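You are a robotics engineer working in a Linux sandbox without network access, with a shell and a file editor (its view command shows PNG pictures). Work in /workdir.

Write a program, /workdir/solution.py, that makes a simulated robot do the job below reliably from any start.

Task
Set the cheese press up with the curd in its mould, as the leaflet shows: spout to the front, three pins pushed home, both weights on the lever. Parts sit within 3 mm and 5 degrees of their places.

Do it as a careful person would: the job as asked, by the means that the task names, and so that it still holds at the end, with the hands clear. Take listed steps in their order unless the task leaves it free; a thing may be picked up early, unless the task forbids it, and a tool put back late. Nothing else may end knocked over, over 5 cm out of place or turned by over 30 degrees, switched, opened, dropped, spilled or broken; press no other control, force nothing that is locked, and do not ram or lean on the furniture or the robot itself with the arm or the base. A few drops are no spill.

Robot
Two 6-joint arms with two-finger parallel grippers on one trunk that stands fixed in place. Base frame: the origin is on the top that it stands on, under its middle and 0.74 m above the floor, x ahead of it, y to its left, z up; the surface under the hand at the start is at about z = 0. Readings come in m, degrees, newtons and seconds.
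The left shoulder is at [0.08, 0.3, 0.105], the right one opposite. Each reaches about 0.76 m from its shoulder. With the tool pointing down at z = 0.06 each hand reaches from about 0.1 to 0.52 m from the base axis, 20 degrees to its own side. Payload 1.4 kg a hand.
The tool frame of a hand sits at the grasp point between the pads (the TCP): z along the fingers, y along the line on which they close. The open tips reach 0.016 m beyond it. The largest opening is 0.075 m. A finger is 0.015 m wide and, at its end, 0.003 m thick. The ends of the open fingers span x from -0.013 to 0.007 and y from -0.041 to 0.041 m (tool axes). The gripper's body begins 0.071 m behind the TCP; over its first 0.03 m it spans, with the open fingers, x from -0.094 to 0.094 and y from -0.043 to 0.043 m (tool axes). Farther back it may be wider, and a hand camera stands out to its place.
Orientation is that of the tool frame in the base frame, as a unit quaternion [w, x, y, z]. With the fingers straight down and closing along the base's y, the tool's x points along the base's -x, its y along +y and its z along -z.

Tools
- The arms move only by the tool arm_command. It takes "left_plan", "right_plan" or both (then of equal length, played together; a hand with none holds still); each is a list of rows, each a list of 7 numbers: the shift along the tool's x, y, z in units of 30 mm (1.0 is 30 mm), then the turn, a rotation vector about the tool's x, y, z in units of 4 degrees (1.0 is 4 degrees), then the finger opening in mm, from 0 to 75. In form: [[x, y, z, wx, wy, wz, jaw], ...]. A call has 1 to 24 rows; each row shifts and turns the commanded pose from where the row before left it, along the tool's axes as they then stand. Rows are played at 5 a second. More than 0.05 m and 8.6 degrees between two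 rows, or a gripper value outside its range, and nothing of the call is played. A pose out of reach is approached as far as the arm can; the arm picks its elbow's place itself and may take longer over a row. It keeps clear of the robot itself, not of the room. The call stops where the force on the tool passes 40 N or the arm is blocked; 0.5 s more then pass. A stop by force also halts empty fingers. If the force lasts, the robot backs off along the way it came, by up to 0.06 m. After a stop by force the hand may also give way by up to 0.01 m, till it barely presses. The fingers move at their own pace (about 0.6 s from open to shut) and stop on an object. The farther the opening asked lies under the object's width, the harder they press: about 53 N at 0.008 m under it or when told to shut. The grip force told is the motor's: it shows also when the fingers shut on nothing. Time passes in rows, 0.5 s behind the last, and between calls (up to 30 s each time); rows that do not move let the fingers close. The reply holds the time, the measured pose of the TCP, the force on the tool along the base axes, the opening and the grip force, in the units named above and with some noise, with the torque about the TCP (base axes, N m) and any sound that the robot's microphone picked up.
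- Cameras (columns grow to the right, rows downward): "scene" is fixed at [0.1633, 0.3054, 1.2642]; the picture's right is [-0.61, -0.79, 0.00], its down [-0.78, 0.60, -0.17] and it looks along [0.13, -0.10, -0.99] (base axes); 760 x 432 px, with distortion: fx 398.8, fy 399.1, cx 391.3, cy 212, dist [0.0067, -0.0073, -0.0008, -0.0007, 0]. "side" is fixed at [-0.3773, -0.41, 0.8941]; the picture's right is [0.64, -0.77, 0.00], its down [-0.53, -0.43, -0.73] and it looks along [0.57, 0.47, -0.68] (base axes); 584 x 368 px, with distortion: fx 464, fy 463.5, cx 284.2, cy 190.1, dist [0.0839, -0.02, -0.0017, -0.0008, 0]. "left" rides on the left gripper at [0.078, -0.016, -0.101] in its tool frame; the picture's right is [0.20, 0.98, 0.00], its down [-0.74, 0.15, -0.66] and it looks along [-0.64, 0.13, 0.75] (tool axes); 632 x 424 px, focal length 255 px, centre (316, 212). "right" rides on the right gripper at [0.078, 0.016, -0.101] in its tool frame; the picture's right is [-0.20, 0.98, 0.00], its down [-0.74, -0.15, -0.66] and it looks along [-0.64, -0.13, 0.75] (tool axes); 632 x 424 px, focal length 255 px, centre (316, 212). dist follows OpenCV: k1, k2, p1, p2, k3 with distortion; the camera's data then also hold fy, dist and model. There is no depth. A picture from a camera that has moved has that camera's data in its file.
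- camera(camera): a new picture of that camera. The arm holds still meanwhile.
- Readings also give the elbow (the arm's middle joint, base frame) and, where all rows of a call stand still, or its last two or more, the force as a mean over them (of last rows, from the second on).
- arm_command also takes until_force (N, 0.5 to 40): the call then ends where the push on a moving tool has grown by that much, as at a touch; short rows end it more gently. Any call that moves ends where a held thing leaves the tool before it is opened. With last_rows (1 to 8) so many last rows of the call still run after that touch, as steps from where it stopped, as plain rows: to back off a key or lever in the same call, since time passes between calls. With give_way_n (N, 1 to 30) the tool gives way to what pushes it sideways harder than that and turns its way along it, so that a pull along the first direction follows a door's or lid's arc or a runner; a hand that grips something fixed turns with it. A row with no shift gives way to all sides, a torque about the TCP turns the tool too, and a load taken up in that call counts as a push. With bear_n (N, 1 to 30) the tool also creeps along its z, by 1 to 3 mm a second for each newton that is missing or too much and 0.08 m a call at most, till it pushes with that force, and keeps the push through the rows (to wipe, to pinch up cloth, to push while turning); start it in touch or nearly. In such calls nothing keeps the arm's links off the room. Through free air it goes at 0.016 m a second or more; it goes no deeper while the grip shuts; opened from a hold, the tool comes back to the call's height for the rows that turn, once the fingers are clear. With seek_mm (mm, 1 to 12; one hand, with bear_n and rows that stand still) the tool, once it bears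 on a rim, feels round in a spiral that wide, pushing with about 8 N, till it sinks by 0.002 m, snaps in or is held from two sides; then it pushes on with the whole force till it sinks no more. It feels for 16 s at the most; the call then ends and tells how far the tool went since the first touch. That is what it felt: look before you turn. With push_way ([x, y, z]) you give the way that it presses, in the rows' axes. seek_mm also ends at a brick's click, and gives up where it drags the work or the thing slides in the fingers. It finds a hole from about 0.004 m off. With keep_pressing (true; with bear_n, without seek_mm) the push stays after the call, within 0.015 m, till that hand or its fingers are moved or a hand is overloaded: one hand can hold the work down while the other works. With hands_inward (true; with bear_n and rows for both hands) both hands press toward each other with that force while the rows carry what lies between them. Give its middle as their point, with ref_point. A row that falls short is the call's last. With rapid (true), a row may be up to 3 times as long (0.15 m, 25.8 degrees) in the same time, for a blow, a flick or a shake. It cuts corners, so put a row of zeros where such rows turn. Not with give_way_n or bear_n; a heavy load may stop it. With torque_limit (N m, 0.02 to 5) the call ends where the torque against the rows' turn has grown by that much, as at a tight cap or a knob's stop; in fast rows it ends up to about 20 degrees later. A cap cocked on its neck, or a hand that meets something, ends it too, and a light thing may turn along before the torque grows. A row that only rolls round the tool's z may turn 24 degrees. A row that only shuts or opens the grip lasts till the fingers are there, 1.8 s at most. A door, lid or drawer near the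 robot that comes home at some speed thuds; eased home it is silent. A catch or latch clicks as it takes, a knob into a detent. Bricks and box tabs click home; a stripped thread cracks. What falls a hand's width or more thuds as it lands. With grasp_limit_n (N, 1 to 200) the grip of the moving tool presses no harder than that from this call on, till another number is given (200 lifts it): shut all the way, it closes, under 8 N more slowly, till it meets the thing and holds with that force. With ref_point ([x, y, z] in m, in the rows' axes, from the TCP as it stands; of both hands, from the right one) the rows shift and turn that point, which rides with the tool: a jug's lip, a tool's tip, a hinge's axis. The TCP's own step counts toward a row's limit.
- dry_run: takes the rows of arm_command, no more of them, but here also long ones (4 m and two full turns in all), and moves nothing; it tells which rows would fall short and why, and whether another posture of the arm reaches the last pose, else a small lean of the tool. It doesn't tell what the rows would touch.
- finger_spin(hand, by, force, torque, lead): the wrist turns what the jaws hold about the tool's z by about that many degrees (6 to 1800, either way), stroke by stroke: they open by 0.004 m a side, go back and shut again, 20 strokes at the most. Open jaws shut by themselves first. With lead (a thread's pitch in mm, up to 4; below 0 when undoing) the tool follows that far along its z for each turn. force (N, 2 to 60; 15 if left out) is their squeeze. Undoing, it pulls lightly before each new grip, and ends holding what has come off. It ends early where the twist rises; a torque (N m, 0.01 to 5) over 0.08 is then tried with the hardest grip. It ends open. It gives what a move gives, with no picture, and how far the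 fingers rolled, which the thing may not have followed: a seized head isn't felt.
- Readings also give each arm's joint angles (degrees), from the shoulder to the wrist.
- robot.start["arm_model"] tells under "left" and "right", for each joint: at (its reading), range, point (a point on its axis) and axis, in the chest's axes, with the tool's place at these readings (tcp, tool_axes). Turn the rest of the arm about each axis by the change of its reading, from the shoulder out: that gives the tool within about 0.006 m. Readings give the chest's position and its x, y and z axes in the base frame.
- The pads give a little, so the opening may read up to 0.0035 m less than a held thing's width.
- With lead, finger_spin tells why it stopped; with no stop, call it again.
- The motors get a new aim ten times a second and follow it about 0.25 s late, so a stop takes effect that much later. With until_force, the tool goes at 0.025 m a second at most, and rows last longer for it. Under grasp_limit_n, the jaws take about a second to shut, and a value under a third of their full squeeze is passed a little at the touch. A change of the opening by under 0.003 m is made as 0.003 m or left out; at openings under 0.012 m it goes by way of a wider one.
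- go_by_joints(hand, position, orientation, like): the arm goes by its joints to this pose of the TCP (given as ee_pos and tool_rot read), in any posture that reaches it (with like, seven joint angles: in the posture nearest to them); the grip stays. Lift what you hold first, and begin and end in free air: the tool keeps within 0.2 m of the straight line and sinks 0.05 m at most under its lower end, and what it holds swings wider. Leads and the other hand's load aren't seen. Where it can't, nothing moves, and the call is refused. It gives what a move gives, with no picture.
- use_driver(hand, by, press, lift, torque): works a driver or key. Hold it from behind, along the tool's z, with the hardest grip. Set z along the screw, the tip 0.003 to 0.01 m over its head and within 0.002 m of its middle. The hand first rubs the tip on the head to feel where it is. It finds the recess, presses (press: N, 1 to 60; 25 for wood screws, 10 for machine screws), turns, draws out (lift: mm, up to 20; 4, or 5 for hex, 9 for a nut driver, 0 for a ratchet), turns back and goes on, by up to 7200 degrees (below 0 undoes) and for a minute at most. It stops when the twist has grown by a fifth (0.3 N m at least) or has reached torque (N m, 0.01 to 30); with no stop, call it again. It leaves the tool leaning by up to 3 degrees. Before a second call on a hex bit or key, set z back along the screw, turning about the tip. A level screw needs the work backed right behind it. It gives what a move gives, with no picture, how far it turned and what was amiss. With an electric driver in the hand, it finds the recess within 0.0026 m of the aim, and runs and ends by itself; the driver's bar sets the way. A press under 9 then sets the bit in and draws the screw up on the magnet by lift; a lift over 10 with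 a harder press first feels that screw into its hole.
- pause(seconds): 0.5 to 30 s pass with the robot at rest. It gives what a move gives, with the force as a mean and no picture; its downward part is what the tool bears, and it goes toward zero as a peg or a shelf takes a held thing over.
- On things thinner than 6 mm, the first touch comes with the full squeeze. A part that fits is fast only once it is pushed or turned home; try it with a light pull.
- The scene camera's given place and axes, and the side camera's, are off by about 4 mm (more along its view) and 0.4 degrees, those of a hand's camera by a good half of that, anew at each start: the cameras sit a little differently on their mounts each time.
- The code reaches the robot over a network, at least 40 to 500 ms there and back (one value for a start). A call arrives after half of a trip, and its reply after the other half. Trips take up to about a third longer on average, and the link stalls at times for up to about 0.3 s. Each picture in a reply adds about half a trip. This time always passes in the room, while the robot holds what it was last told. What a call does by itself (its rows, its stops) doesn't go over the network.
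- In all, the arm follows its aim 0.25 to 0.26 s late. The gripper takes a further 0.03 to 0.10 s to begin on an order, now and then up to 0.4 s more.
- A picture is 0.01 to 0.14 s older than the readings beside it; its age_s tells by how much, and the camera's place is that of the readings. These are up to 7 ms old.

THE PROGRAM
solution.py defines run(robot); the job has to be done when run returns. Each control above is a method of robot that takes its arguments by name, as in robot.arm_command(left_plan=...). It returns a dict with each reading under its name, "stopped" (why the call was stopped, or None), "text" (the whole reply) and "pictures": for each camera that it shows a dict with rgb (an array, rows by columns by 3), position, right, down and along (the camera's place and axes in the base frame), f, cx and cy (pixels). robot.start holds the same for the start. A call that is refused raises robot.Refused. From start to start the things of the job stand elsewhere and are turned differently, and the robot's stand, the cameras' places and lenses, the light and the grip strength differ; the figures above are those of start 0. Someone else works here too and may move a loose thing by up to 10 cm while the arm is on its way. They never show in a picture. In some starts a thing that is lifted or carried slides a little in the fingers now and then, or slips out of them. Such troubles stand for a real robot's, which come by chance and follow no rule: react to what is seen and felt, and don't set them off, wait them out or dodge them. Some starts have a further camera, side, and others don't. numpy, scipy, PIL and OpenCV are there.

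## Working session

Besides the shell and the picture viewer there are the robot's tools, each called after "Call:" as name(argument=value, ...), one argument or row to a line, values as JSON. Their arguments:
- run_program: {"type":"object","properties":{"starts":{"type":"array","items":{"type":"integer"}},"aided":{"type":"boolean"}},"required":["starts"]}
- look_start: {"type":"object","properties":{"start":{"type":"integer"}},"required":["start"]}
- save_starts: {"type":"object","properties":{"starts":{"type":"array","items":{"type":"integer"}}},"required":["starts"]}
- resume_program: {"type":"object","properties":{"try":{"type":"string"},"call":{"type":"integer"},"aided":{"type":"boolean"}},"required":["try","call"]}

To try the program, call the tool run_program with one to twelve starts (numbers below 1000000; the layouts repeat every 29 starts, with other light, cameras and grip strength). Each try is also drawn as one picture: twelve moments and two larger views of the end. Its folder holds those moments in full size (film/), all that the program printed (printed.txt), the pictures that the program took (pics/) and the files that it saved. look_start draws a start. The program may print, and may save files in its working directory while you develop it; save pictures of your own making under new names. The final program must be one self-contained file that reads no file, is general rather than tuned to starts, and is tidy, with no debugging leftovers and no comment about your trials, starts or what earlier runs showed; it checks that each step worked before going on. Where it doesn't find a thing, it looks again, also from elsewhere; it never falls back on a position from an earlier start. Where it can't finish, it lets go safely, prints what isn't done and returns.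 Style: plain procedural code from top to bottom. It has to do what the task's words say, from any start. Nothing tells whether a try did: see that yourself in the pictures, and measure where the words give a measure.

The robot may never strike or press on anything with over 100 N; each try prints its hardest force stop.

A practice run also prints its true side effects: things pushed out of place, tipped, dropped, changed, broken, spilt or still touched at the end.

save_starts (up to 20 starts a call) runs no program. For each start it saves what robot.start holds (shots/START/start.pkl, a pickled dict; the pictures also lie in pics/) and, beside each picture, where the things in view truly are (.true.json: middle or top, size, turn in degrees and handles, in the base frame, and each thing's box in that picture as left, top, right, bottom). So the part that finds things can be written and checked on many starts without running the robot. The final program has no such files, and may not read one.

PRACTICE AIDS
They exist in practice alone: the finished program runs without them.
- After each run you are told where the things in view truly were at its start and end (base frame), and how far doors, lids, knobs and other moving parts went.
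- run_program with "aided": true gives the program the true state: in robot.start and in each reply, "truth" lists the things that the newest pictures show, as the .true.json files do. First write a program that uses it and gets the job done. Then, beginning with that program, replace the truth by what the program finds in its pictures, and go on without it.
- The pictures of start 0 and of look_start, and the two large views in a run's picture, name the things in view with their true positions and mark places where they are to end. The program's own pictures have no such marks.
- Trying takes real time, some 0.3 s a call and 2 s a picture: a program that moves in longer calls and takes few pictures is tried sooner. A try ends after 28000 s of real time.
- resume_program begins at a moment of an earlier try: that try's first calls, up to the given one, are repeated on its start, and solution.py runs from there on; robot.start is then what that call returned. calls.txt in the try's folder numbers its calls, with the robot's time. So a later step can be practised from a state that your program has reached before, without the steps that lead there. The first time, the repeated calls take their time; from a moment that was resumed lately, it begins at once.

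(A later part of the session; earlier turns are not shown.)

```bash
cd /workdir && cat s/i_grips.py s/j_hands.py
```

```text
# ---------------------------------------------------------------- choosing grips

def opening(width):
    return np.minimum(np.maximum(width + 14, 18), 75)


def hand_balls(arm, G, jaw):
    """The balls of the hand alone, with the tool at G."""
    q = np.array([0.0, 0, 90, 60, 90, 0])
    P, r = arm_balls(arm, q, jaw)
    keep = np.r_[:len(r) - LINKS, len(r) - 4:len(r)]
    return place(G @ inv(true_frames(arm, q)[6]), P[keep]), r[keep]


def squared(thing, G):
    """The grip once the fingers are shut: a pin that is taken askew rolls square between them."""
    return rx(-np.degrees(np.arctan(G[..., 2, 1] / G[..., 1, 1]))) @ G if thing['kind'] == 'pin' else G


def own_grips(arm, sort):
    """Which of a sort's grips keep the hand off the thing itself."""
    K = KINDS[sort]
    fits = np.zeros(len(K['grips']), bool)
    for width in np.unique(K['widths']):
        same = K['widths'] == width
        d = distances(*hand_balls(arm, K['grips'][same], opening(width)), K['shape']['blocks'])
        fits[same] = (d[:, FINGERS:].min(1) > 4 * MM) & ((d[:, :FINGERS].min(1) > 2 * MM) | (width < 5))
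    return np.flatnonzero(fits)


def seat_of(job, step):
    """Where the step's part belongs, by the latest look at what it sits on."""
    return (job['parts'][step['onto']] if step['onto'] else job['press'])['T'] @ step['seat']


def along(job, step, mm):
    """The part's pose so far before its seat."""
    base = (job['parts'][step['onto']] if step['onto'] else job['press'])['T']
    return base @ pose((np.multiply.outer(mm, step['way']) + 0.4 * UP * (step['kind'] == 'pin')) * MM) @ step['seat']


def meeting_point(step, P):
    """Where a part at P meets its seat."""
    return place(P, MM * np.array(MEETS.get(step['kind'], (0, 0, 0))))


def nearest_turn(job, step, P):
    turns = KINDS[step['kind']]['turns']
    return turns[np.argmax(np.einsum('ij,nij->n', P[:3, :3], (seat_of(job, step) @ turns)[:, :3, :3]))]


def off_way(job, step, P):
    """How far (mm) a part at P is before its seat, and how far its farthest point is off the way there."""
    K, seat = KINDS[step['kind']], along(job, step, 0) @ nearest_turn(job, step, P)
    way = unit(along(job, step, 1)[:3, 3] - seat[:3, 3])
    points = K['balls'][:, :3] * (UP if len(K['turns']) > 2 else 1)
    errors = (place(P, points) - place(seat, points)) / MM
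    return (meeting_point(step, P) - meeting_point(step, seat)) @ way / MM, np.linalg.norm(errors - np.outer(errors @ way, way), axis=1).max()


def on_its_way(job, step, P):
    """Whether a part at P is already in its seat or in the way to it."""
    depth, aside = off_way(job, step, P)
    return bool(-8 < depth < hover(step) + 3 and aside < 16)


def hover(step):
    return step['entries'][0] + (11 if step['kind'] == 'lever' else 7)


def nest(job, step):
    """The mould, for a part that goes into it: the fingers are kept off that by how they grip."""
    return [job['parts']['mould']] if step['onto'] == 'mould' else []


def placing_ease(job, arm, thing, step, G, widths):
    """For each turn of the part at its seat and each grip, the ease of setting it there."""
    path = along(job, step, np.linspace(step['stop'], hover(step), 4))
    T = path @ (KINDS[step['kind']]['turns'][:, None] @ G)[:, :, None]
    return ease(arm, T, opening(widths), obstacles(job, [thing] + nest(job, step)))


def approach(thing, T, airborne=False):
    """Tool poses from the grip T back to where the fingers are clear of the thing: upward, or in the air backward."""
    if airborne:
        return T[..., None, :, :] @ pose(np.outer((0, 0.025, 0.055), -UP))
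    return pose(np.outer((0, 0.025, 0.055), UP)) @ T[..., None, :, :]


def grip_table(job, thing, step):
    """For each arm: the grips it can use, their ease at the seat, and their best turn and ease where the thing lies."""
    K, table = KINDS[step['kind']], {}
    for hand, arm in job['arms'].items():
        g = own_grips(arm, step['kind'])
        there = placing_ease(job, arm, thing, step, squared(thing, K['grips'][g]), K['widths'][g]).max(0)
        G = K['turns'][:, None] @ K['grips'][g]
        blocks = obstacles(job, [thing] + nest(job, step) * on_its_way(job, step, thing['T']))
        here = ease(arm, approach(thing, thing['T'] @ G), opening(K['widths'][g]), blocks)
        table[hand] = {'G': G, 'width': K['widths'][g], 'cost': K['costs'][g], 'there': there, 'here': here.max(0), 'turn': here.argmax(0)}
    return table


def good_grips(options, most=24):
    """The grips that serve best at the seat, in each of the thing's turns."""
    worth = options['there'] - 0.5 * options['cost']
    best = [g for g in np.argsort(-worth)[:max(most // len(options['G']), 3) * 3:1] if options['there'][g] > 0.15]
    turns = len(options['G'])
    return options['G'][:, best].reshape(-1, 4, 4), np.tile(options['width'][best], turns), np.tile(worth[best], turns)


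def free_spots(job, arm, thing, G, width, tilt=0):
    """Poses on the bare table for a thing that is held by G, tilted by so many degrees, and the ease of laying it there."""
    K, rng = KINDS[thing['kind']], np.random.default_rng(2)
    X = pose(rng.uniform((0.14, -0.42, 0), (0.52, 0.42, 0), (2500, 3)) + job['press']['T'][:3, 3] * (0, 1, 0)) @ rz(rng.uniform(0, 360, 2500))
    X = let_down(thing['kind'], X @ ry(tilt) @ rz(rng.uniform(0, 360, 2500)), np.zeros((400, 600))) if tilt else X @ K['rests'][0]
    blocks = obstacles(job, [thing])
    robot = TRUNK + shoulder_blocks(300, 165) + shoulder_blocks(-300, 165)
    P, r = place(X, K['balls'][:, :3]), K['balls'][:, 3]
    X = X[(distances(P, r, blocks).min(1) > (22 + 15 * (tilt > 0)) * MM) & (distances(P, r, robot).min(1) > 38 * MM)][:500]
    return X, ease(arm, approach(thing, X @ G), opening(width), blocks)


def table_stop(job, arm, thing, G, width, table):
    """A free spot where a thing held by G can be laid down and taken up again for its seat."""
    X, first = free_spots(job, arm, thing, G, width)
    best, blocks = {'worth': -1}, obstacles(job, [thing])
    for i in np.argsort(0.3 * np.linalg.norm(X[:, :3, 3] - thing['T'][:3, 3], axis=1) - first)[:60]:
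        for hand, options in table.items():
            G2, widths, worth = good_grips(options)
            if len(G2) and first[i] > best['worth']:
                second = np.minimum(ease(job['arms'][hand], approach(thing, X[i] @ G2), opening(widths), blocks), worth)
                best = max(best, {'worth': min(first[i], second.max()), 'T': X[i], 'taker': None}, key=lambda b: b['worth'])
        if best['worth'] > 0.7:
            break
    return best


def air_stop(job, arm, thing, G, width, table):
    """A pose in the air where the other hand can take a thing held by G for its seat."""
    taker, rng = other(job, arm), np.random.default_rng(3)
    G2, widths, worth = good_grips(table[taker['hand']])
    X = pose(rng.uniform((0.2, -0.15, 0.12), (0.5, 0.15, 0.34), (1500, 3))) @ rz(rng.uniform(0, 360, 1500)) @ ry(rng.uniform(-50, 50, 1500))
    K, blocks = KINDS[thing['kind']], obstacles(job, [thing])
    X = X[distances(place(X, K['balls'][:, :3]), K['balls'][:, 3], blocks).min(1) >= 35 * MM]
    first = ease(arm, approach(thing, X @ G, True), opening(width), blocks)
    X, first = X[first > 0.5], first[first > 0.5]
    P, r = hand_balls(arm, G, opening(width))
    best = {'worth': -1}
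    for g in np.argsort(-worth) if len(X) else ():
        P2, r2 = hand_balls(taker, G2[g], opening(widths[g]))
        between = (np.linalg.norm(P[:, None] - P2, axis=2) - r[:, None] - r2).min()
        bound = min(worth[g], (between - 30 * MM) / (30 * MM))
        if bound <= max(best['worth'], 0):
            continue
        second = np.minimum(ease(taker, approach(thing, X @ G2[g], True), opening(widths[g]), blocks), first)
        for i in np.argsort(-second)[:8]:
            if min(second[i], bound) > max(best['worth'], 0):
                (A, a), (B, b) = (arm_balls(who, joints_for(who, X[i] @ grip), 40) for who, grip in ((arm, G), (taker, G2[g])))
                between = (np.linalg.norm(A[:, None] - B, axis=2) - a[:, None] - b).min()
                found = {'worth': min(second[i], bound, (between - 30 * MM) / (30 * MM)), 'T': X[i], 'taker': taker, 'G': G2[g], 'width': widths[g]}
                best = max(best, found, key=lambda b: b['worth'])
    return best


def best_stop(job, arm, thing, G, width, table):
    """Where a thing that is held by G should change its grip."""
    stop = table_stop(job, arm, thing, G, width, table)
    if stop['worth'] < 0.35 and thing['kind'] in ('beam', 'lever'):
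        stop = max(stop, air_stop(job, arm, thing, G, width, table), key=lambda s: s['worth'])
    return stop


def choose_grip(job, thing, step):
    """The arm and grip to take a thing with: for its seat if that is easy enough, else for a stop on the way."""
    table, choices = grip_table(job, thing, step), []
    for hand, o in table.items():
        for g in np.flatnonzero(o['here'] > 0):
            choices.append({'arm': job['arms'][hand], 'G': o['G'][o['turn'][g], g], 'width': o['width'][g], 'lift': o['here'][g] - 0.5 * o['cost'][g],
                            'direct': min(o['here'][g], o['there'][g]), 'worth': min(o['here'][g], o['there'][g]) * 0.8 + 0.1 * (o['here'][g] + o['there'][g]) - 0.5 * o['cost'][g]})
    if not choices:
        raise Setback('no grip on the ' + thing['kind'])
    direct = max(choices, key=lambda c: c['worth'] + 9 * (c['direct'] > 0.3) + 9 * (c['direct'] > 0))
    if direct['direct'] > 0.3:
        return direct
    best, order = dict(direct, worth=direct['direct'] + 0.15 * (direct['direct'] > 0)), sorted(choices, key=lambda c: -c['lift'])
    for choice in order[:2] + order[2:120:9]:
        if choice['lift'] > best['worth']:
            stop = best_stop(job, choice['arm'], thing, squared(thing, choice['G']), choice['width'], table)
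            best = max(best, dict(choice, worth=min(stop['worth'], choice['lift']), stop=stop), key=lambda c: c['worth'])
        if best['worth'] > 0.55:
            break
    return best if best['worth'] > 0 else order[0]


def grip_worth(job, thing, step):
    try:
        choice = choose_grip(job, thing, step)
    except Setback:
        return -9
    return choice['worth'] - 0.3 * ('stop' in choice)


# ---------------------------------------------------------------- taking, passing on and letting go

PARK = np.array([-110.0, -10, 100, 60, 90, 0])


def parked(arm):
    return np.abs(arm['q'] - PARK).max() < 5


def park(job, arm):
    if not parked(arm):
        travel(job, arm, PARK)


def in_tool_axes(arm, basis):
    return np.kron(np.eye(2), tool(arm)[:3, :3]) @ basis


def is_empty(arm):
    return arm['gap'] < max(0.5 * arm['shut'], 0.4)


def look_in_hand(job, arm, views, wide=False):
    """Measures how the held thing sits in the fingers. It is taken to sit as before unless the pictures show that it slid."""
    thing, T = arm['holds'], tool(arm)
    if is_empty(arm):
        raise Setback('the %s has slipped out of the fingers' % thing['kind'])
    fit, P = measure(job, thing, views, in_tool_axes(arm, loose((1.2, 0.6, 1.2), (0.7, 0.7, 0.7))), (7, 4, 3), T[:3, 3], T @ arm['anchor'])
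    if len(views) > 1:
        arm['anchor'] = inv(T) @ P
    if wide or fit['share'] < 0.75 or arm['gap'] < arm['shut'] - 2:
        slid, Q = measure(job, thing, views, in_tool_axes(arm, loose((5, 1, 5), (2.5, 7, 2.5))), (30, 12, 5, 3), T[:3, 3])
        if slid['count'] > 1.15 * fit['count'] + 6:
            fit, P, arm['anchor'] = slid, Q, inv(T) @ Q
    log('in hand', fit['share'], fit['count'], arm['gap'], offset(inv(T) @ P @ inv(arm['grip']), np.eye(4)) * SHOW, verr(thing, P))
    for view in views: snap(job, view, [(thing, P)])
    if fit['share'] < (0.4 if wide else 0.25) and fit['visible'] > 45:
        raise Setback('the %s is not in the fingers as it was taken' % thing['kind'])
    arm['grip'] = inv(T) @ P


def withdraw(job, arm):
    """Draws the open fingers off what they held: straight if that is easy, else by whatever small move gains most room."""
    for _ in range(3):
        T, rng = tool(arm), np.random.default_rng(4)
        ways = unit(np.vstack([UP, -T[:3, 2], UP - T[:3, 2], rng.normal(size=(300, 3))]))
        turns = np.radians(7) * rng.normal(size=ways.shape) * (np.arange(len(ways)) > 60)[:, None]
        paths = np.array([[nudged(T, share * np.r_[0.035 * way, turn]) for share in (0.1, 0.3, 0.6, 1)] for way, turn in zip(ways, turns)])
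        q = joints_for(arm, paths)
        room = clearance(arm, np.nan_to_num(q), arm['gap'], obstacles(job) + arm_blocks(other(job, arm)))
        worth = (np.minimum(room, 22 * MM) + 4 * np.minimum(room - 6 * MM, 0)).sum(1) + 6 * MM * (np.arange(len(ways)) < 3)
        able = np.flatnonzero(joint_room(q).min(1) > min(joint_room(arm['q'][None])[0] - 0.5, 1))
        if not len(able):
            return
        best = able[np.argmax(worth[able])]
        log('withdraw', best, room[best] * 1e3)
        glide(job, arm, paths[best, -1], 0.008)
        if room[best, -1] > 18 * MM:
            return


def let_go(job, arm):
    thing = arm['holds']
    thing['T'] = pose_of(job, thing)
    set_jaw(job, arm, arm['gap'] + 3)
    set_jaw(job, arm, opening(arm['width']))
    arm['holds'] = None
    if other(job, arm)['holds'] is not thing:
        thing['state'] = 'loose'
    withdraw(job, arm)


def take(job, arm, thing, G, width, view, airborne=False):
    """From the start of its approach, closes the hand on a thing."""
    basis = loose(2, 1.5) if airborne or thing['upset'] else loose((2, 2, 1.5), (0.3, 0.3, 1.5))
    path = approach(thing, thing['T'] @ G, airborne)
    glide(job, arm, path[2])
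    near = nudged(path[0], offset(path[1], path[0]) * 0.2)
    if glide(job, arm, near, until_force=9)['stopped']:
        glide(job, arm, path[2])
        raise failure(arm, 'the fingers were stopped on the way to the ' + thing['kind'])
    fit, T = measure(job, thing, [view, hand_view(job, arm)], basis, (7, 4, 3))
    log('near', fit['share'], fit['count'], offset(T, thing['T']) * SHOW, verr(thing, T))
    if fit['share'] < 0.5:
        glide(job, arm, path[2])
        raise Setback('the %s is no longer where it was seen' % thing['kind'])
    thing['T'] = T
    home_in(job, arm, T @ G, 0.8 * MM, 3)
    grip = inv(tool(arm)) @ T
    reply = set_jaw(job, arm, 0, grasp_limit_n=KINDS[thing['kind']]['squeeze'])
    if KINDS[thing['kind']]['squeeze'] < 10:
        reply = note(job, job['robot'].pause(seconds=1.5))
    log('shut', arm['gap'], reply[arm['hand'] + '_finger_force'], offset(tool(arm), T @ G) * SHOW)
    if not width - 4.5 - 8 * (thing['kind'] == 'curd') < arm['gap'] < width + 3.5 or arm['gap'] < 0.4:
        set_jaw(job, arm, opening(width))
        withdraw(job, arm)
        raise failure(arm, 'the fingers did not close on the %s as meant' % thing['kind'])
    centred = inv(squared(thing, G))
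    centred[[0, 2], 3] += place(grip @ G, np.zeros(3))[[0, 2]]
    arm.update(holds=thing, grip=centred, anchor=centred, width=width, shut=arm['gap'])
    thing['state'] = 'held'


def fetch(job, thing, step):
    """Picks a loose thing up; gives the arm that holds it."""
    if thing['kind'] in OTHER_END_UP and abs(thing['T'][2, 2]) < 0.7:
        worth, T = grip_worth(job, thing, step), thing['T']
        thing['T'] = T @ OTHER_END_UP[thing['kind']]
        thing['T'] = thing['T'] if grip_worth(job, thing, step) > worth else T
    for _ in range(4):
        choice = choose_grip(job, thing, step)
        arm, G, planned = choice['arm'], choice['G'], thing['T']
        log('grip', thing['kind'], arm['hand'], choice['worth'], 'stop' in choice, np.degrees(np.arccos(-G[2, 2])), G[:3, 3] * 1e3)
        park(job, other(job, arm))
        arm['jaw'] = opening(choice['width'])
        travel(job, arm, joints_for(arm, approach(thing, planned @ G)[2]))
        view = hand_view(job, arm)
        relocate(job, thing, view)
        distance, angle = apart(thing['T'], planned)
        if distance < 12 * MM and angle < 7:
            break
    else:
        raise Setback('the %s keeps moving' % thing['kind'])
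    take(job, arm, thing, G, choice['width'], view)
    if not on_its_way(job, step, thing['T']):
        glide(job, arm, at(0, 0, 45) @ tool(arm))
    look_in_hand(job, arm, [hand_view(job, arm)], True)
    return arm


def lay_down(job, arm, T):
    """Sets the held thing down on the table at T. One that is tilted or awry in the fingers has to be sought again."""
    thing = arm['holds']
    park(job, other(job, arm))
    travel(job, arm, joints_for(arm, at(0, 0, 35) @ T @ inv(arm['grip'])))
    try:
        look_in_hand(job, arm, [hand_view(job, arm)])
        home_in(job, arm, at(0, 0, 5) @ T @ inv(arm['grip']), 1 * MM, 2)
        seen = T if T[2, 2] > 0.99 else None
    except Setback:
        seen = None
    glide(job, arm, at(0, 0, -1) @ T @ inv(arm['grip']), 0.002, until_force=5)
    let_go(job, arm)
    thing.update(T=seen, upset=thing['upset'] or seen is None)


def put_aside(job, arm):
    """Lays the held thing down, as upright as the grip allows. From a slant it is left to right itself."""
    for tilt in (0, 15, 28, 42, 56, 90, 120):
        X, worth = free_spots(job, arm, arm['holds'], inv(arm['grip']), arm['width'], tilt)
        if len(X) and worth.max() > 0.2:
            log('aside', tilt, worth.max())
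            return lay_down(job, arm, X[np.argmax(worth - 0.3 * np.linalg.norm(X[:, :3, 3] - tool(arm)[:3, 3], axis=1))])
    raise Setback('there is no room to lay the %s down' % arm['holds']['kind'])


def hand_over(job, arm, stop):
    """The other hand takes the held thing in the air; gives that arm."""
    thing, taker = arm['holds'], stop['taker']
    park(job, taker)
    travel(job, arm, joints_for(arm, stop['T'] @ inv(arm['grip'])))
    look_in_hand(job, arm, [hand_view(job, arm)])
    thing['T'] = pose_of(job, thing)
    taker['jaw'] = opening(stop['width']) + 8
    travel(job, taker, joints_for(taker, approach(thing, thing['T'] @ stop['G'], True)[2]))
    view = hand_view(job, taker)
    fit, thing['T'] = measure(job, thing, [view], loose(4, 1.5), (16, 7, 4, 3))
    if fit['share'] < 0.5:
        raise Setback('the %s hand does not see the %s that it is to take over' % (taker['hand'], thing['kind']))
    arm['grip'] = inv(tool(arm)) @ thing['T']
    take(job, taker, thing, stop['G'], stop['width'], view, True)
    let_go(job, arm)
    park(job, arm)
    look_in_hand(job, taker, [hand_view(job, taker)], True)
    return taker


def seat_turn(job, arm, step):
    """The ease with which the arm can set the part it holds, and the part's best turn for that."""
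    there = placing_ease(job, arm, arm['holds'], step, inv(arm['grip'])[None], arm['width'])[:, 0]
    return there.max(), KINDS[step['kind']]['turns'][np.argmax(there)]


def bring(job, thing, step):
    """Gets a thing into a hand that can set it in its seat; gives that arm."""
    arm = next((arm for arm in job['arms'].values() if arm['holds'] is thing), None)
    for _ in range(4):
        arm = arm or fetch(job, thing, step)
        there = seat_turn(job, arm, step)[0]
        if there > 0.2 or on_its_way(job, step, pose_of(job, thing)):
            return arm
        stop = best_stop(job, arm, thing, inv(arm['grip']), arm['width'], grip_table(job, thing, step))
        log('stop', there, stop['worth'], stop.get('taker') is not None)
        if there > 0 and there + 0.15 > stop['worth']:
            return arm
        arm = put_aside(job, arm) if stop['worth'] <= 0 else hand_over(job, arm, stop) if stop['taker'] else lay_down(job, arm, stop['T'])
        if thing['T'] is None:
            raise Setback('the %s had to be put down to be taken anew' % thing['kind'])
    raise Setback('no arm can bring the %s to its seat' % thing['kind'])
```

```bash
cd /workdir && cat s/k_seat.py s/m_run.py
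```

```text
# ---------------------------------------------------------------- setting a part in its seat

def look_at_base(job, step, arms, lasting):
    """A picture from each hand measures its arm against the press and against the part that is to be met; gives the views."""
    looks = [(arm, hand_view(job, arm)) for arm in arms]
    views = [view for arm, view in looks if sight(job, arm, view, lasting=lasting and arm is arms[0]) or arm is arms[0] or step['onto']]
    if step['onto']:
        base = job['parts'][step['onto']]
        fit, T = measure(job, base, views, *play_of(base))
        log('onto', fit['share'], fit['count'], offset(T, base['T']) * SHOW, verr(base, T))
        for view in views: snap(job, view, [(base, T)])
        if fit['share'] > 0.5:
            base['T'] = T
        for arm, view in looks * (len(arms) > 1):
            sight_part(job, arm, view, base)
    return views


def look_at_seat(job, arm, step, pushing=False):
    """Measures the seat and the part in the hand. Where the other hand watches, its picture counts too."""
    views = look_at_base(job, step, [arm] + [other(job, arm)] * job['watched'], not pushing)
    look_in_hand(job, arm, views)
    return views


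def check_pivot(job, views, within):
    """The lever lies loose until its pin is in. If its hole is out of line with those of the fork, it has to be set again."""
    lever = job['parts']['lever']
    pivot = MM * np.array([0, PIVOT_Y, PIVOT_Z])
    fit, T = measure(job, lever, views, loose((1, 4, 1), (1, 0.5, 0.5)), (24, 10, 4, 3), place(lever['T'], pivot))
    aside = place(inv(job['press']['T']) @ T, pivot)[1] / MM - POST_Y
    log('pivot', fit['share'], fit['count'], aside)
    if fit['share'] > 0.7 and fit['count'] > 60 and abs(aside) > within:
        job['parts'].pop('lever').update(T=T, state='loose')
        raise Setback('the lever has shifted in its fork')


def play_of(part):
    """How a seated part can still move, as arguments of measure."""
    if part['kind'] == 'lever':
        return loose(1.5, (1, 0.7, 0.7)), (7, 4, 3), place(part['T'], MM * np.array([0, PIVOT_Y, PIVOT_Z]))
    return loose((1, 1, 0.3), (0.1, 0.1, 0.5)), (7, 4, 3)


def seat_errors(job, arm, step):
    return off_way(job, step, pose_of(job, arm['holds']))


def tool_goal(job, arm, step, mm):
    return along(job, step, mm) @ arm['turn'] @ inv(arm['grip'])


def aim_at(job, arm, step, mm, step_length=0.004, aside=(0, 0, 0)):
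    """Moves the aim to where a free part would stand so far before its seat."""
    goal = joints_for(arm, at(*aside) @ tool_goal(job, arm, step, mm)) + arm['slack']
    if np.isnan(goal).any():
        raise failure(arm, 'the seat of the %s is out of reach' % step['name'])
    return play(job, arm, paced(arm['hand'], np.array([arm['aim'], goal]), step_length))


def lead_error(job, arm, step):
    """How far (mm) the held part is off its way, mainly at the end that goes in first."""
    P = pose_of(job, arm['holds'])
    aside = off_way(job, step, P)[1]
    if step['kind'] not in ('pin', 'lever'):
        return aside
    tip, matters = ((39, 0, 0), (0, 1, 1)) if step['kind'] == 'pin' else ((0, PIVOT_Y, 5), (1, 0.6, 0))
    return max(np.linalg.norm((place(P, MM * np.array(tip)) - place(along(job, step, 0), MM * np.array(tip))) * matters) / MM, aside / 3)


def line_up(job, arm, step, mm, within, tries=4):
    """Corrects and looks until the part is seen to stand in line with its seat. Play in the joints shows only in pictures."""
    for _ in range(tries):
        if seat_errors(job, arm, step)[1] > 16:
            raise Setback('the %s has shifted in the fingers' % step['name'])
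        for _ in range(4):
            glide(job, arm, tool_goal(job, arm, step, mm))
            if lead_error(job, arm, step) < 0.7 * within and abs(seat_errors(job, arm, step)[0] - mm) < 1:
                break
        look_at_seat(job, arm, step)
        log('line up', *seat_errors(job, arm, step), lead_error(job, arm, step))
        if lead_error(job, arm, step) < within:
            break
    arm['slack'] = arm['aim'] - joints_for(arm, tool_goal(job, arm, step, seat_errors(job, arm, step)[0]))


def feed(job, arm, step, end, lead, aside=(0, 0, 0)):
    """Moves the part on its way until it is so many millimetres before the seat, or the aim has the given lead on it."""
    depth = mark = seat_errors(job, arm, step)[0]
    for _ in range(24):
        mark = max(mark - 10, end) if mark > end else mark - max(depth - end, 1)
        mark = max(mark, depth - max(lead, 10 * (mark >= end)) - 1)
        stopped = aim_at(job, arm, step, mark, aside=aside)['stopped']
        depth, off = seat_errors(job, arm, step)
        log('feed', mark, depth, off, offset(tool(arm), tool_goal(job, arm, step, depth)) * SHOW, arm['force'], stopped)
        if depth < end + 0.8 or stopped or depth - mark > lead or np.linalg.norm(arm['force']) > 28 or (off > 5 and gentle(arm)):
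            break
    return depth


def feel_around(job, arm, step, lead):
    """Keeps a part that is stuck pressed on, while the aim circles ever wider round the way until the part slips in.
    The lever has a slot to find, so it only sways."""
    stuck, way = seat_errors(job, arm, step)[0], step['way']
    across = np.cross(way, (0, 1, 0)) if step['kind'] != 'lever' else np.array([1.0, 0, 0])
    angles, radii = np.radians(np.arange(48) * 30.0), np.linspace(2, 7, 48)
    shifts = radii[:, None] * (np.outer(np.cos(angles), -across) + np.outer(np.sin(angles), (0, step['kind'] != 'lever', 0)))
    goals = joints_for(arm, pose(shifts * MM) @ tool_goal(job, arm, step, stuck - lead)) + arm['slack']
    for rows in np.split(goals, 12):
        if np.isnan(rows).any() or play(job, arm, rows)['stopped'] or seat_errors(job, arm, step)[0] < stuck - 2.2:
            break
    log('felt', stuck, *seat_errors(job, arm, step), np.flatnonzero((goals == rows[0]).all(1))[0], arm['force'])


def enter(job, arm, step, entry):
    """Gets the part through an opening on its way."""
    firm = step['kind'] in ('pin', 'plunger', 'beam', 'lever')
    inside = max(entry - (9 if firm else 7), step['stop'] - 1)
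    for attempt in range(4):
        line_up(job, arm, step, entry + 2.5, {'tray': 1.3, 'pin': 0.9}.get(step['kind'], 0.7) * 0.85 ** attempt)
        if feed(job, arm, step, inside, step['lead']) > inside + 2 and firm:
            feel_around(job, arm, step, 0.5 * step['lead'] + 1.5)
            feed(job, arm, step, inside, step['lead'])
        views = look_at_seat(job, arm, step, True)
        depth, aside = seat_errors(job, arm, step)
        log('entered', depth, aside)
        if depth < (entry + inside) / 2 and (aside < 4 or not gentle(arm)):
            return
        aim_at(job, arm, step, entry + 4)
        if step['through'] and attempt:
            check_pivot(job, views, 2)
    raise failure(arm, 'the %s does not go in' % step['name'])


def push_home(job, arm, step):
    """Presses a pin in ever harder until it is seen to be home."""
    for lead, near in ((9, 1.2), (16, 2.5), (24, 3), (32, 3)):
        if feed(job, arm, step, -3, lead) > 4:
            feel_around(job, arm, step, 0.7 * lead)
            feed(job, arm, step, -3, lead)
        look_at_seat(job, arm, step, True)
        depth = seat_errors(job, arm, step)[0]
        log('pushed', lead, depth, job['sound'])
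        if depth < near or np.linalg.norm(arm['force']) > 28:
            return


def watch(job, arm, step):
    """Takes the other hand to where it sees the held part meet its seat."""
    thing = arm['holds']
    ahead = arm_blocks(dict(arm, q=joints_for(arm, tool_goal(job, arm, step, step['stop']))))
    job['watched'] = view_from(job, other(job, arm), step, thing, ahead)


def insert(job, arm, step):
    """Moves the held part from before its seat into it."""
    look_at_seat(job, arm, step)
    watch(job, arm, step)
    views = look_at_seat(job, arm, step)
    if step['through'] and job['watched']:
        check_pivot(job, views, 5)
    entries = [entry for entry in step['entries'] if entry - 7 < seat_errors(job, arm, step)[0]]
    for entry in entries:
        if entry != entries[0]:
            feed(job, arm, step, entry + 4, step['lead'])
        enter(job, arm, step, entry)
    if step['kind'] == 'pin':
        push_home(job, arm, step)
    elif step['kind'] == 'lever':
        feed(job, arm, step, 5, step['lead'])
        line_up(job, arm, step, 3, 0.7)
        feed(job, arm, step, -0.5, 2)
        return
    elif step['kind'] == 'weight':
        askew = place(inv(job['press']['T']), seat_of(job, step)[:3, 3])[0] / MM
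        feed(job, arm, step, step['stop'], step['lead'], (-askew, 0, 0))
        return
    else:
        if not entries:
            line_up(job, arm, step, seat_errors(job, arm, step)[0] + 1.5, 1.5, 2)
        feed(job, arm, step, step['stop'] - (step['stop'] == 0), step['lead'])
    aim_at(job, arm, step, seat_errors(job, arm, step)[0])


def set_part(job, arm, step):
    thing, P = arm['holds'], pose_of(job, arm['holds'])
    job['watched'], arm['slack'] = False, arm['aim'] - arm['q']
    if on_its_way(job, step, P):
        arm['turn'] = nearest_turn(job, step, P)
    else:
        arm['turn'] = seat_turn(job, arm, step)[1]
        park(job, other(job, arm))
        travel(job, arm, joints_for(arm, tool_goal(job, arm, step, hover(step))))
    insert(job, arm, step)
    look_at_seat(job, arm, step, True)
    log('release', *seat_errors(job, arm, step))
    let_go(job, arm)
    return [arm] + [other(job, arm)] * job['watched']


def back_out(job, arm, step):
    """Draws a held part back out of the way to its seat."""
    P = pose_of(job, arm['holds'])
    if on_its_way(job, step, P):
        glide(job, arm, pose(job['press']['T'][:3, :3] @ step['way'] * (hover(step) + 10 - off_way(job, step, P)[0]) * MM) @ tool(arm), 0.006)


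def misfit(job, step, P):
    """By how many millimetres and degrees a part at P is out of its seat."""
    K, seat = KINDS[step['kind']], seat_of(job, step) @ nearest_turn(job, step, P)
    middle = K['balls'][:, :3].mean(0)
    angle = apart(P, seat)[1] if len(K['turns']) < 3 else np.degrees(np.arccos(min(P[:3, 2] @ seat[:3, 2], 1)))
    return np.linalg.norm(place(P, middle) - place(seat, middle)) / MM, angle


def yellowness(view, mould, radii, height):
    """How yellow the picture is on some rings of the mould, as far as they show."""
    X = place(mould['T'], MM * np.vstack([circle(48) * r + height * UP for r in radii]))
    uv = pixels(view, place(inv(view['T']), X[~hidden(view['T'][:3, 3], X, shifted(KINDS['mould']['shape'], mould['T'])['solids'] + view['arms'])]))
    u, v = uv[((uv >= 0) & (uv < view['size'])).all(1)].astype(int).T
    return np.median(view['lab'][v, u, 2] / (view['lab'][v, u, 0] + 16)) if len(u) > 8 else np.nan


def curd_has_sunk(view, mould):
    """Whether the curd's colour shows down in the mould, and no longer at its mouth."""
    outside, mouth, inside = (yellowness(view, mould, *rings) for rings in (((33.5,), 66), ((29,), 72), ((6, 14, 22), 58)))
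    log('sunk', outside, mouth, inside)
    return inside - outside > 0.07 and mouth < (inside + outside) / 2


def find_in_seat(job, step, thing, arms):
    """The pose at which these hands see a part in its seat or on the way to it, or None.
    It is taken to be guided by its seat, unless the pictures show much more of it somewhere else."""
    views, middle = look_at_base(job, step, arms, True), KINDS[step['kind']]['balls'][:, :3].mean(0)
    if step['kind'] == 'curd' and any(curd_has_sunk(view, job['parts']['mould']) for view in views):
        return seat_of(job, step)
    along_way = np.abs(step['way'])
    guided = loose(0.7 + 1.8 * along_way, 0.7 + (7 if step['kind'] == 'pin' else 1) * along_way)
    tries, found = [(0, guided, 1.15), (0, loose(2.5, 2), 1)] + [(depth, loose(2.5, 6), 0.95) for depth in np.arange(7, step['entries'][0] + 4, 7)], []
    for depth, basis, favour in tries:
        start = pose(step['way'] * depth * MM) @ seat_of(job, step)
        fit, T = measure(job, thing, views, basis, (12, 5, 3), place(start, middle), start)
        found.append((favour * fit['share'] * (fit['count'] >= 12 and fit['turn seen'] and on_its_way(job, step, T)), T))
        if max(share for share, _ in found) > 0.9:
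            break
    share, T = max(found, key=lambda f: f[0])
    log('seated', step['name'], np.array([f[0] for f in found[:4]]) * 100, *misfit(job, step, T), verr(thing, T))
    for view in views: snap(job, view, [(thing, T)])
    return T if share > 0.55 else None


# ---------------------------------------------------------------- the job

THINGS = ('press', 'leaflet', 'tray', 'beam', 'lever', 'follower', 'weight', 'weight', 'pin', 'pin', 'pin', 'mould', 'curd', 'plunger', 'plunger stand', 'curd stand')


def new_job(robot):
    things = [{'kind': sort, 'T': None, 'upset': False, 'state': 'fixed' if sort in ('press', 'leaflet') else 'loose'} for sort in THINGS]
    job = {'robot': robot, 'arms': {hand: new_arm(robot.start, hand) for hand in SIDE}, 'things': things, 'press': things[0], 'parts': {}, 'ghosts': [], 'first pictures': {},
           'cameras': [name for name in ('scene', 'side') if name in robot.start['pictures']],
           'fixtures': block(790, 900, -2000, 2000, 0, 2000)['blocks']}
    note(job, robot.start)
    for arm in job['arms'].values():
        arm['mate'] = arm_blocks(dict(other(job, arm), q=PARK))[-LINKS:-LINKS + 5]
    return job


def get_bearings(job):
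    """Finds the press, moves the arms out of the cameras' way, finds the parts and calibrates the arms.
    Until all parts are found, the arms keep above the height that any of them has."""
    start = job['robot'].start['pictures']
    for name in job['cameras']:
        for thing in job['things'][:2]:
            if thing['T'] is None:
                thing['T'] = search(job, thing, fixed_view(job, start[name]))
    job['fixtures'] += block(-2000, 2000, -2000, 2000, 0, 70)['blocks']
    for hand, arm in job['arms'].items():
        view = placed(job, arm, make_view(start[hand]))
        seat_camera(arm, view)
        if job['press']['T'] is not None:
            sight(job, arm, placed(job, arm, view), 0.7)
        park(job, arm)
    survey(job)
    if job['press']['T'] is None:
        raise Setback('the press is nowhere to be seen')
    for arm in job['arms'].values():
        calibrate(job, arm)
        park(job, arm)
    look_around(job, [thing for thing in missing(job) if thing['state'] == 'loose' and not thing['kind'].endswith('stand')])
    job['fixtures'].pop()


def next_part(job, step):
    """The thing to use for a step: one that is in a hand or on its way already, else the one that is easiest to take."""
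    things = [thing for thing in job['things'] if thing['kind'] == step['kind'] and thing['state'] != 'set']
    for thing in things:
        if thing['state'] == 'held' or (thing['T'] is not None and on_its_way(job, step, thing['T'])):
            return thing
    for effort in range(4):
        if effort == 1 or any(thing['upset'] and thing['T'] is None for thing in things):
            clear_view(job)
        if effort == 2:
            job['ghosts'].clear()
            things[0]['upset'] = True
        if effort == 3:
            look_around(job, things[:1])
        else:
            survey(job)
        found = [thing for thing in things if thing['T'] is not None]
        if found:
            return found[0] if len(found) == 1 else max(found, key=lambda thing: grip_worth(job, thing, step))
    raise Setback('the %s is nowhere to be seen' % step['kind'])


def clear_view(job):
    for arm in job['arms'].values():
        if not arm['holds']:
            park(job, arm)


def check_hands(job):
    """Finds out whether the hands still hold their things. Gives the thing that has been lost, if any."""
    note(job, job['robot'].pause(seconds=1.5))
    lost = None
    for arm in job['arms'].values():
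        if arm['holds']:
            try:
                look_in_hand(job, arm, [hand_view(job, arm)], True)
            except Setback:
                if is_empty(arm):
                    lost, arm['holds'] = arm['holds'], None
                    lost.update(T=None, state='loose', upset=True, near=tool(arm)[:3, 3])
                    set_jaw(job, arm, 20)
                    withdraw(job, arm)
    return lost


def look_at_place(job, step, thing):
    """Looks from a good side at a part's seat; gives the pose at which the part is there, or None."""
    thing['T'] = seat_of(job, step)
    for arm in sorted(job['arms'].values(), key=lambda arm: -SIDE[arm['hand']] * meeting_point(step, thing['T'])[1]):
        park(job, other(job, arm))
        if view_from(job, arm, step, thing):
            return find_in_seat(job, step, thing, [arm])


def settle(job, step, thing, T, allowance):
    """Notes where a part was seen after it left the hand, and tells whether it is in its seat."""
    thing['T'] = T
    if T is None or not np.all(np.array(misfit(job, step, T)) < np.array([2.5, 2] if step['kind'] == 'mould' else [2.5, 4]) * allowance):
        return False
    thing['state'] = 'set'
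    job['parts'][step['name']] = thing
    if step['kind'] != 'lever':
        seat = seat_of(job, step)
        thing['T'] = seat @ rz(np.degrees(rotvec(inv(seat) @ T)[2]) * (step['kind'] == 'tray'))
    return True


def is_seated(job, step, thing, arms, allowance=1.0):
    """Checks a part with the hands' cameras from where they are and, in doubt, again from the best side."""
    if arms and settle(job, step, thing, find_in_seat(job, step, thing, arms), allowance):
        return True
    return settle(job, step, thing, look_at_place(job, step, thing), allowance)


def give_back(job, step):
    """Lays down what the hands hold."""
    for arm in job['arms'].values():
        if arm['holds']:
            back_out(job, arm, step)
            put_aside(job, arm)


def do_step(job, step):
    """Does one step of the leaflet, and after a setback tries again from what it then finds. Gives the arms that look on."""
    for arm in job['arms'].values():
        arm['failures'].clear()
    for attempt in range(9):
        allowance = 1 + 0.05 * attempt
        try:
            lost = check_hands(job) if attempt else None
            if lost and np.linalg.norm(lost['near'] - seat_of(job, step)[:3, 3]) < 0.2 and is_seated(job, step, lost, [], allowance):
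                return []
            undone = [earlier for earlier in LEAFLET if earlier['name'] == step['through'] and earlier['name'] not in job['parts']]
            if undone or attempt in (2, 5):
                give_back(job, step)
            for earlier in undone:
                do_step(job, earlier)
            thing = next_part(job, step)
            arms = set_part(job, bring(job, thing, step), step)
            if is_seated(job, step, thing, arms, allowance):
                return [arm for arm in arms if not parked(arm)]
            raise Setback('the %s is not in its seat' % step['name'])
        except Setback as setback:
            print('%s, try %d: %s' % (step['name'], attempt + 1, setback))
            log('SETBACK', setback)
    raise Setback('the %s could not be set' % step['name'])


def keep_seated(job, step, arms):
    """Sets the part of an earlier step again if it has come out of its seat."""
    thing = job['parts'].pop(step['name'])
    thing['state'] = 'loose'
    if not is_seated(job, step, thing, arms):
        print('The %s has come out of its seat.' % step['name'])
        do_step(job, step)


def clear_hands(job, step):
    """Lays down what the hands still hold and takes them away from the press."""
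    for attempt in range(4):
        try:
            check_hands(job)
            give_back(job, step)
            for arm in list(job['arms'].values())[::1 - 2 * (attempt % 2)]:
                park(job, arm)
            return
        except Setback as setback:
            print('While clearing the hands: %s' % setback)


def run(robot):
    job, step = new_job(Spy(robot)), LEAFLET[0]
    try:
        get_bearings(job)
        for step in LEAFLET:
            log('=====', step['name']); keep(job, step)
            arms = do_step(job, step)
            if step['onto'] == 'mould':
                keep_seated(job, LEAFLET[1], arms)
    except Setback as setback:
        print('Stopped: %s.' % setback)
    clear_hands(job, step)
    left = [step['name'] for step in LEAFLET if step['name'] not in job['parts']]
    print('Not done: %s.' % ', '.join(left) if left else 'The cheese press is set up.')
```

```bash
cd /workdir && cat s/f_plan.py | sed -n 1,125p; grep -n "def spout_first" -A22 s/h_find.py; grep -n "def relocate" -A30 s/h_find.py; cat ed.py sm.sh lg.sh res.sh
```

```text
# ---------------------------------------------------------------- keeping clear of things

FINGER_BALLS = MM * np.array([(x, r + splay, z, r) for z, r, splay, far, n in (
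    (14.5, 1.5, 0, -6, 3), (8, 2, 0, -11, 3), (1, 2.4, 0, -16, 3), (-7, 2.9, 0, -22, 4), (-16, 3.7, 0, -30, 4), (-26, 5.8, 0, -40, 4),
    (-38, 8, 1, -52, 4), (-50, 10, 2, -66, 4), (-62, 11, 2, -90, 5)) for x in np.linspace(7 - r, far + r, n)])
PLATE_BALLS = MM * np.array([(x, y, -81, 11) for x in np.linspace(-84, -4, 5) for y in (-33, -11, 11, 33) if abs(y) > 20 or x in (-84, -4)])
LINK_BALLS = ((1, (0, 0, 0.12), (0, 0, 0.264), 3, 0.05), (2, (0.04, 0, 0.05), (0.245, 0, 0.06), 7, 0.039), (3, (0, 0, -0.036), (0.03, 0, -0.05), 2, 0.045),
              (3, (0.072, 0, -0.072), (0.072, 0, -0.072), 1, 0.042), (6, (-0.044, 0, -0.11), (-0.044, 0, -0.2), 4, 0.036))
LINK_BOXES = ((0, (-65, 65, -60, 60, -105, 55)), (1, (-45, 45, -50, 50, 0, 305)), (2, (0, 280, -38, 38, 10, 100)), (3, (-30, 105, -38, 38, -110, 30)),
              (6, (0, 104, -34, 34, -130, -94)))
TRUNK = join(block(-48, 48, -48, 48, 0, 100, 48), shifted(block(-18, 18, -18, 18, 60, 900, 18), at(52, 0, 0) @ ry(-23.5)))['blocks']
FINGERS, LINKS, FAR = 2 * len(FINGER_BALLS), sum(n for *_, n, _ in LINK_BALLS), 0.04


def shoulder_blocks(y, height):
    return join(block(20, 100, y - 120, y + 120, 0, 72), block(0, 120, y - 60, y + 60, 0, height, 60))['blocks']


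def arm_balls(arm, q, jaw, load=None, F=None):
    """Centres and radii of balls that cover the arm, fingers first, for each set of joint readings."""
    F, s = F or true_frames(arm, q), SIDE[arm['hand']]
    gap = np.zeros(q.shape[:-1] + (1, 3))
    gap[..., 0, 1] = jaw * MM / 2
    finger = FINGER_BALLS[:, :3] + gap
    camera = MM * np.array([(86, -16 * s, -110, 19)] + [(x, -0.2 * x * s, -112, 8) for x in (0, 16, 32, 48, 62)])
    rigid = np.vstack([PLATE_BALLS, camera] + ([] if load is None else [load]))
    P = [place(F[6], finger), place(F[6], finger * (1, -1, 1)), place(F[6], rigid[:, :3])]
    P += [place(F[k], np.linspace(a, b, n)) for k, a, b, n, _ in LINK_BALLS]
    return np.concatenate(P, -2), np.concatenate([FINGER_BALLS[:, 3]] * 2 + [rigid[:, 3]] + [[r] * n for *_, n, r in LINK_BALLS])


def distances(P, r, blocks):
    """How far each ball is from the nearest block, up to FAR."""
    flat = P.reshape(-1, 3)
    radii = np.broadcast_to(r, P.shape[:-1]).ravel()
    reach = radii + FAR
    out = np.full(len(flat), FAR)
    for B, half, corner in blocks:
        extent = np.abs(B[:3, :3]) @ half
        near = np.flatnonzero(np.abs(flat[:, 1] - B[1, 3]) < extent[1] + reach)
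        near = near[(np.abs(flat[near] - B[:3, 3]) < extent + reach[near, None]).all(1)]
        Q = np.abs((flat[near] - B[:3, 3]) @ B[:3, :3]) - half + (corner, corner, 0)
        side = np.hypot(np.maximum(Q[:, 0], 0), np.maximum(Q[:, 1], 0)) + np.minimum(Q[:, :2].max(1), 0) - corner
        d = np.hypot(np.maximum(side, 0), np.maximum(Q[:, 2], 0)) + np.minimum(np.maximum(side, Q[:, 2]), 0)
        out[near] = np.minimum(out[near], d - radii[near])
    return out.reshape(P.shape[:-1])


def body_gaps(arm, q, jaw, load):
    """How far each ball of the arm is from the robot itself. The robot judges that by its readings, so this does too."""
    F = link_frames(arm['hand'], q)
    P, r = arm_balls(arm, q, jaw, load, F)
    y, hand = 300 * SIDE[arm['hand']], np.r_[:len(r) - LINKS, len(r) - 5:len(r)]
    d, upper = distances(P, r, TRUNK + shoulder_blocks(-y, 400)), place(inv(F[1]), P[..., hand, :])
    upper[..., 2] -= np.clip(upper[..., 2], -0.03, 0.264)
    own = np.minimum(distances(P[..., hand, :], r[hand], shoulder_blocks(y, 165)), np.linalg.norm(upper, axis=-1) - 44 * MM - r[hand])
    d[..., hand] = np.minimum(d[..., hand], own)
    return d


def ball_gaps(arm, q, jaw, blocks, load=None):
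    """How far each ball of the arm is from the blocks, the table and the robot itself. The fingertips are given some grace."""
    P, r = arm_balls(arm, q, jaw, load)
    d = np.minimum(distances(P, r, blocks), P[..., 2] - r) + np.maximum(9 * MM - 1.4 * r, 0) * (np.arange(len(r)) < FINGERS)
    return np.minimum(d, body_gaps(arm, q, jaw, load))


def clearance(arm, q, jaw, blocks, load=None):
    return ball_gaps(arm, q, jaw, blocks, load).min(-1)


def obstacles(job, without=()):
    blocks = list(job['fixtures'])
    for thing in job['things']:
        if thing['T'] is not None and thing['state'] != 'held' and not any(thing is other for other in without):
            blocks += [(thing['T'] @ B, half, r) for B, half, r in KINDS[thing['kind']]['shape']['blocks']]
    return blocks


def ease(arm, T, jaw, blocks):
    """How easily the arm takes paths of tool poses: 1 is ample, below 0 is not at all. Postures in which it has failed count less."""
    q = joints_for(arm, T)
    reach = np.minimum(joint_room(q).min(-1) / 10, 1)
    room, able = np.zeros(reach.shape), reach > 0
    if able.any():
        room[able] = np.minimum((clearance(arm, q[able], np.broadcast_to(jaw, able.shape)[able][:, None], blocks + arm['mate']).min(-1) - 3 * MM) / (12 * MM), 1)
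    twist = np.nan_to_num(((q[..., 0, 4] - 90) / 250) ** 2 + (q[..., 0, 5] / 400) ** 2)
    trust = np.prod([1 - 0.75 * np.exp(-(np.abs(np.nan_to_num(q) - failed).max(-1).min(-1) / 22) ** 2) for failed in arm['failures']], 0)
    return np.where(able & (room > 0), trust * (0.6 * np.minimum(reach, room) + 0.2 * (reach + room) * (1 - twist)), -1)


def other(job, arm):
    return job['arms']['right' if arm['hand'] == 'left' else 'left']


def arm_blocks(arm):
    """Blocks that cover an arm and what it holds."""
    P, r = arm_balls(arm, arm['q'], arm['gap'])
    finger = np.array([1, 14, 22, 26, 30, 33])
    some = np.r_[finger, finger + FINGERS // 2, FINGERS + np.array([0, 3, 6, 7, 10, 13]), len(r) - LINKS - 6, len(r) - LINKS - 3, len(r) - LINKS:len(r)]
    blocks = [(pose(P[i]), np.full(3, r[i] + 18 * MM), r[i] + 18 * MM) for i in some]
    if arm['holds']:
        blocks += [(tool(arm) @ arm['grip'] @ B, half, corner) for B, half, corner in KINDS[arm['holds']['kind']]['shape']['blocks']]
    return blocks


def carried(arm):
    """Balls of the held thing in the tool frame."""
    if not arm['holds']:
        return None
    balls = KINDS[arm['holds']['kind']]['balls']
    return np.c_[place(arm['grip'], balls[:, :3]), balls[:, 3]]


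def gentle(arm):
    """Whether the arm holds something soft, and so only lightly."""
    return bool(arm['holds']) and KINDS[arm['holds']['kind']]['squeeze'] < 10


def surroundings(job, arm):
    """The arm's opening, what it has to keep clear of, and its load."""
    return arm['gap'] if arm['holds'] else max(arm['gap'], arm['jaw']), obstacles(job) + arm_blocks(other(job, arm)), carried(arm)


def way_check(job, arm, ends, margin):
169:def spout_first(view, T, blockers):
170-    """A tray's pose on the table, turned to where the picture shows its spout."""
171-    tried = T @ rz(np.arange(0, 360, 4.0))
172-    outline, merit, _ = outline_merits(view, SPOUT['edges'], tried)
173-    X = place(tried, SPOUT['edges'][:, :3]).reshape(-1, 3)
174-    shown = outline & ~hidden(view['T'][:3, 3], X, blockers + shifted(drum(55, 0, 18, ANY), T)['solids']).reshape(outline.shape)
175-    scores = (merit * shown).sum(1) / np.maximum(shown.sum(1), 0.4 * outline.sum(1))
176-    return tried[np.argmax(scores)] if scores.max() > max(0.15, 1.6 * scores[[-1, 0, 1]].max()) else T
177-
178-
179-def end_for_end(T):
180-    """The lever's pose with its two ends changed over."""
181-    return T @ rz(180) if T[2, 2] > 0.5 else T @ at(0, 0, 26) @ rx(180)
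182-
183-
184-def best_turn(job, thing, view, score, T):
185-    """The tray and the lever look much the same when they are turned round; this tries those turns."""
186-    if thing['kind'] == 'tray':
187-        return lying(job, thing, view, spout_first(view, T, []))
188-    if thing['kind'] == 'lever':
189-        return max((score, T), lying(job, thing, view, end_for_end(T)), key=lambda found: found[0])
190-    return score, T
191-
247:def relocate(job, thing, view):
248-    """Measures a thing that is about to be taken, and its neighbours, from near by."""
249-    basis = loose(2, 2) if not on_table(thing) else loose((7, 7, 4), 4) if thing['upset'] else loose((7, 7, 2), (0.3, 0.3, 4))
250-    tried = [thing['T']] + [end_for_end(thing['T'])] * (thing['kind'] == 'lever' and on_table(thing))
251-    fit, T = max((measure(job, thing, [view], basis, (24, 10, 4, 3), T=T) for T in tried), key=lambda found: found[0]['share'])
252-    if fit['share'] < 0.8:
253-        around = [measure(job, thing, [view], basis, (24, 10, 4, 3), T=pose(0.013 * way) @ start) for way in circle(6) for start in tried]
254-        fit, T = max([(fit, T)] + around, key=lambda found: found[0]['share'] * (found[0]['count'] >= 25))
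255-    if thing['kind'] == 'tray':
256-        T = turn_to_spout(job, thing, [view], spout_first(view, T, hiding(job, thing, view)))[1]
257-    log('found', fit['share'], fit['count'], offset(T, thing['T']) * SHOW, verr(thing, T))
258-    snap(job, view, [(thing, T)])
259-    if fit['share'] < 0.6 or fit['count'] < 25:
260-        job['ghosts'].append((thing['kind'], thing['T']))
261-        thing['T'] = None
262-        raise Setback('the %s is not where it was seen' % thing['kind'])
263-    thing['T'] = T
264-    for near in job['things']:
265-        if near is not thing and near['state'] == 'loose' and near['T'] is not None and apart(near['T'], T)[0] < 0.2:
266-            fit, P = measure(job, near, [view], loose((5, 5, 1), (0.2, 0.2, 3)), (16, 7, 4, 3))
267-            if fit['share'] > 0.7 and fit['count'] > 40:
268-                near['T'] = P
269-
270-
def sub(p,old,new,n=1):
    p='/workdir/'+p; t=open(p).read(); assert t.count(old)>=1,(p,old[:60]); assert n==0 or t.count(old)==n,(p,t.count(old),old[:60]); open(p,'w').write(t.replace(old,new))
def func(p,name,new):
    import re
    p='/workdir/'+p; t=open(p).read(); a=t.index('def '+name+'('); m=re.search(r'\n\n\n(?=\S)|\n\n*\Z',t[a:]); open(p,'w').write(t[:a]+new.strip('\n')+t[a+m.start():])
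#!/bin/sh
# sm.sh run : one-line-per-event summary of each try
for d in /workdir/runs/$1*; do echo "## $(basename $d) calls $(wc -l < $d/calls.txt)"; awk '/^=====/{s=$2" "$3} /^SETBACK|^ODD|^SOUND|^gone/{print "  ["s"] " substr($0,1,150)} /^felt/{f++} /^entered/{e++} /^stop /{st=st" "s} END{print "  entered",e,"felt",f,"stops:",st}' $d/log.txt | uniq -c | head -${2:-14}; tail -1 $d/printed.txt | cut -c1-200; done
#!/bin/sh
# lg.sh run [from-step] : compact log
cat /workdir/runs/$1/log.txt | sed -n "/===== ${2:-}/,\$p" | tr '\n' '|' | sed 's/|   snap / #/g' | tr '|' '\n'
#!/bin/sh
# res.sh run step_name [last_step]: builds a solution that resumes at that step; prints the call to resume from
cd /workdir; cat > /tmp/res.py <<F
def run(robot):
    job,CALLS[0],cmd=pickle.load(open('/workdir/runs/$1/job_$2.pkl','rb')); job['robot']=Spy(robot); CMD.update(cmd)
    for a in job['arms'].values(): a.setdefault('mate',[])
    names=[s['name'].replace(' ','_') for s in LEAFLET]
    try:
        for step in LEAFLET[names.index('$2'):names.index('${3:-second_weight}')+1]:
            log('=====', step['name']); keep(job, step); arms=do_step(job, step)
            if step['onto']=='mould': keep_seated(job,LEAFLET[1],arms)
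    except Setback as e: print('Stopped',e)
    clear_hands(job,step)
F
./mk.sh /tmp/res.py; python3 -c "import pickle;print('resume call',pickle.load(open('/workdir/runs/$1/job_$2.pkl','rb'))[1])"
```

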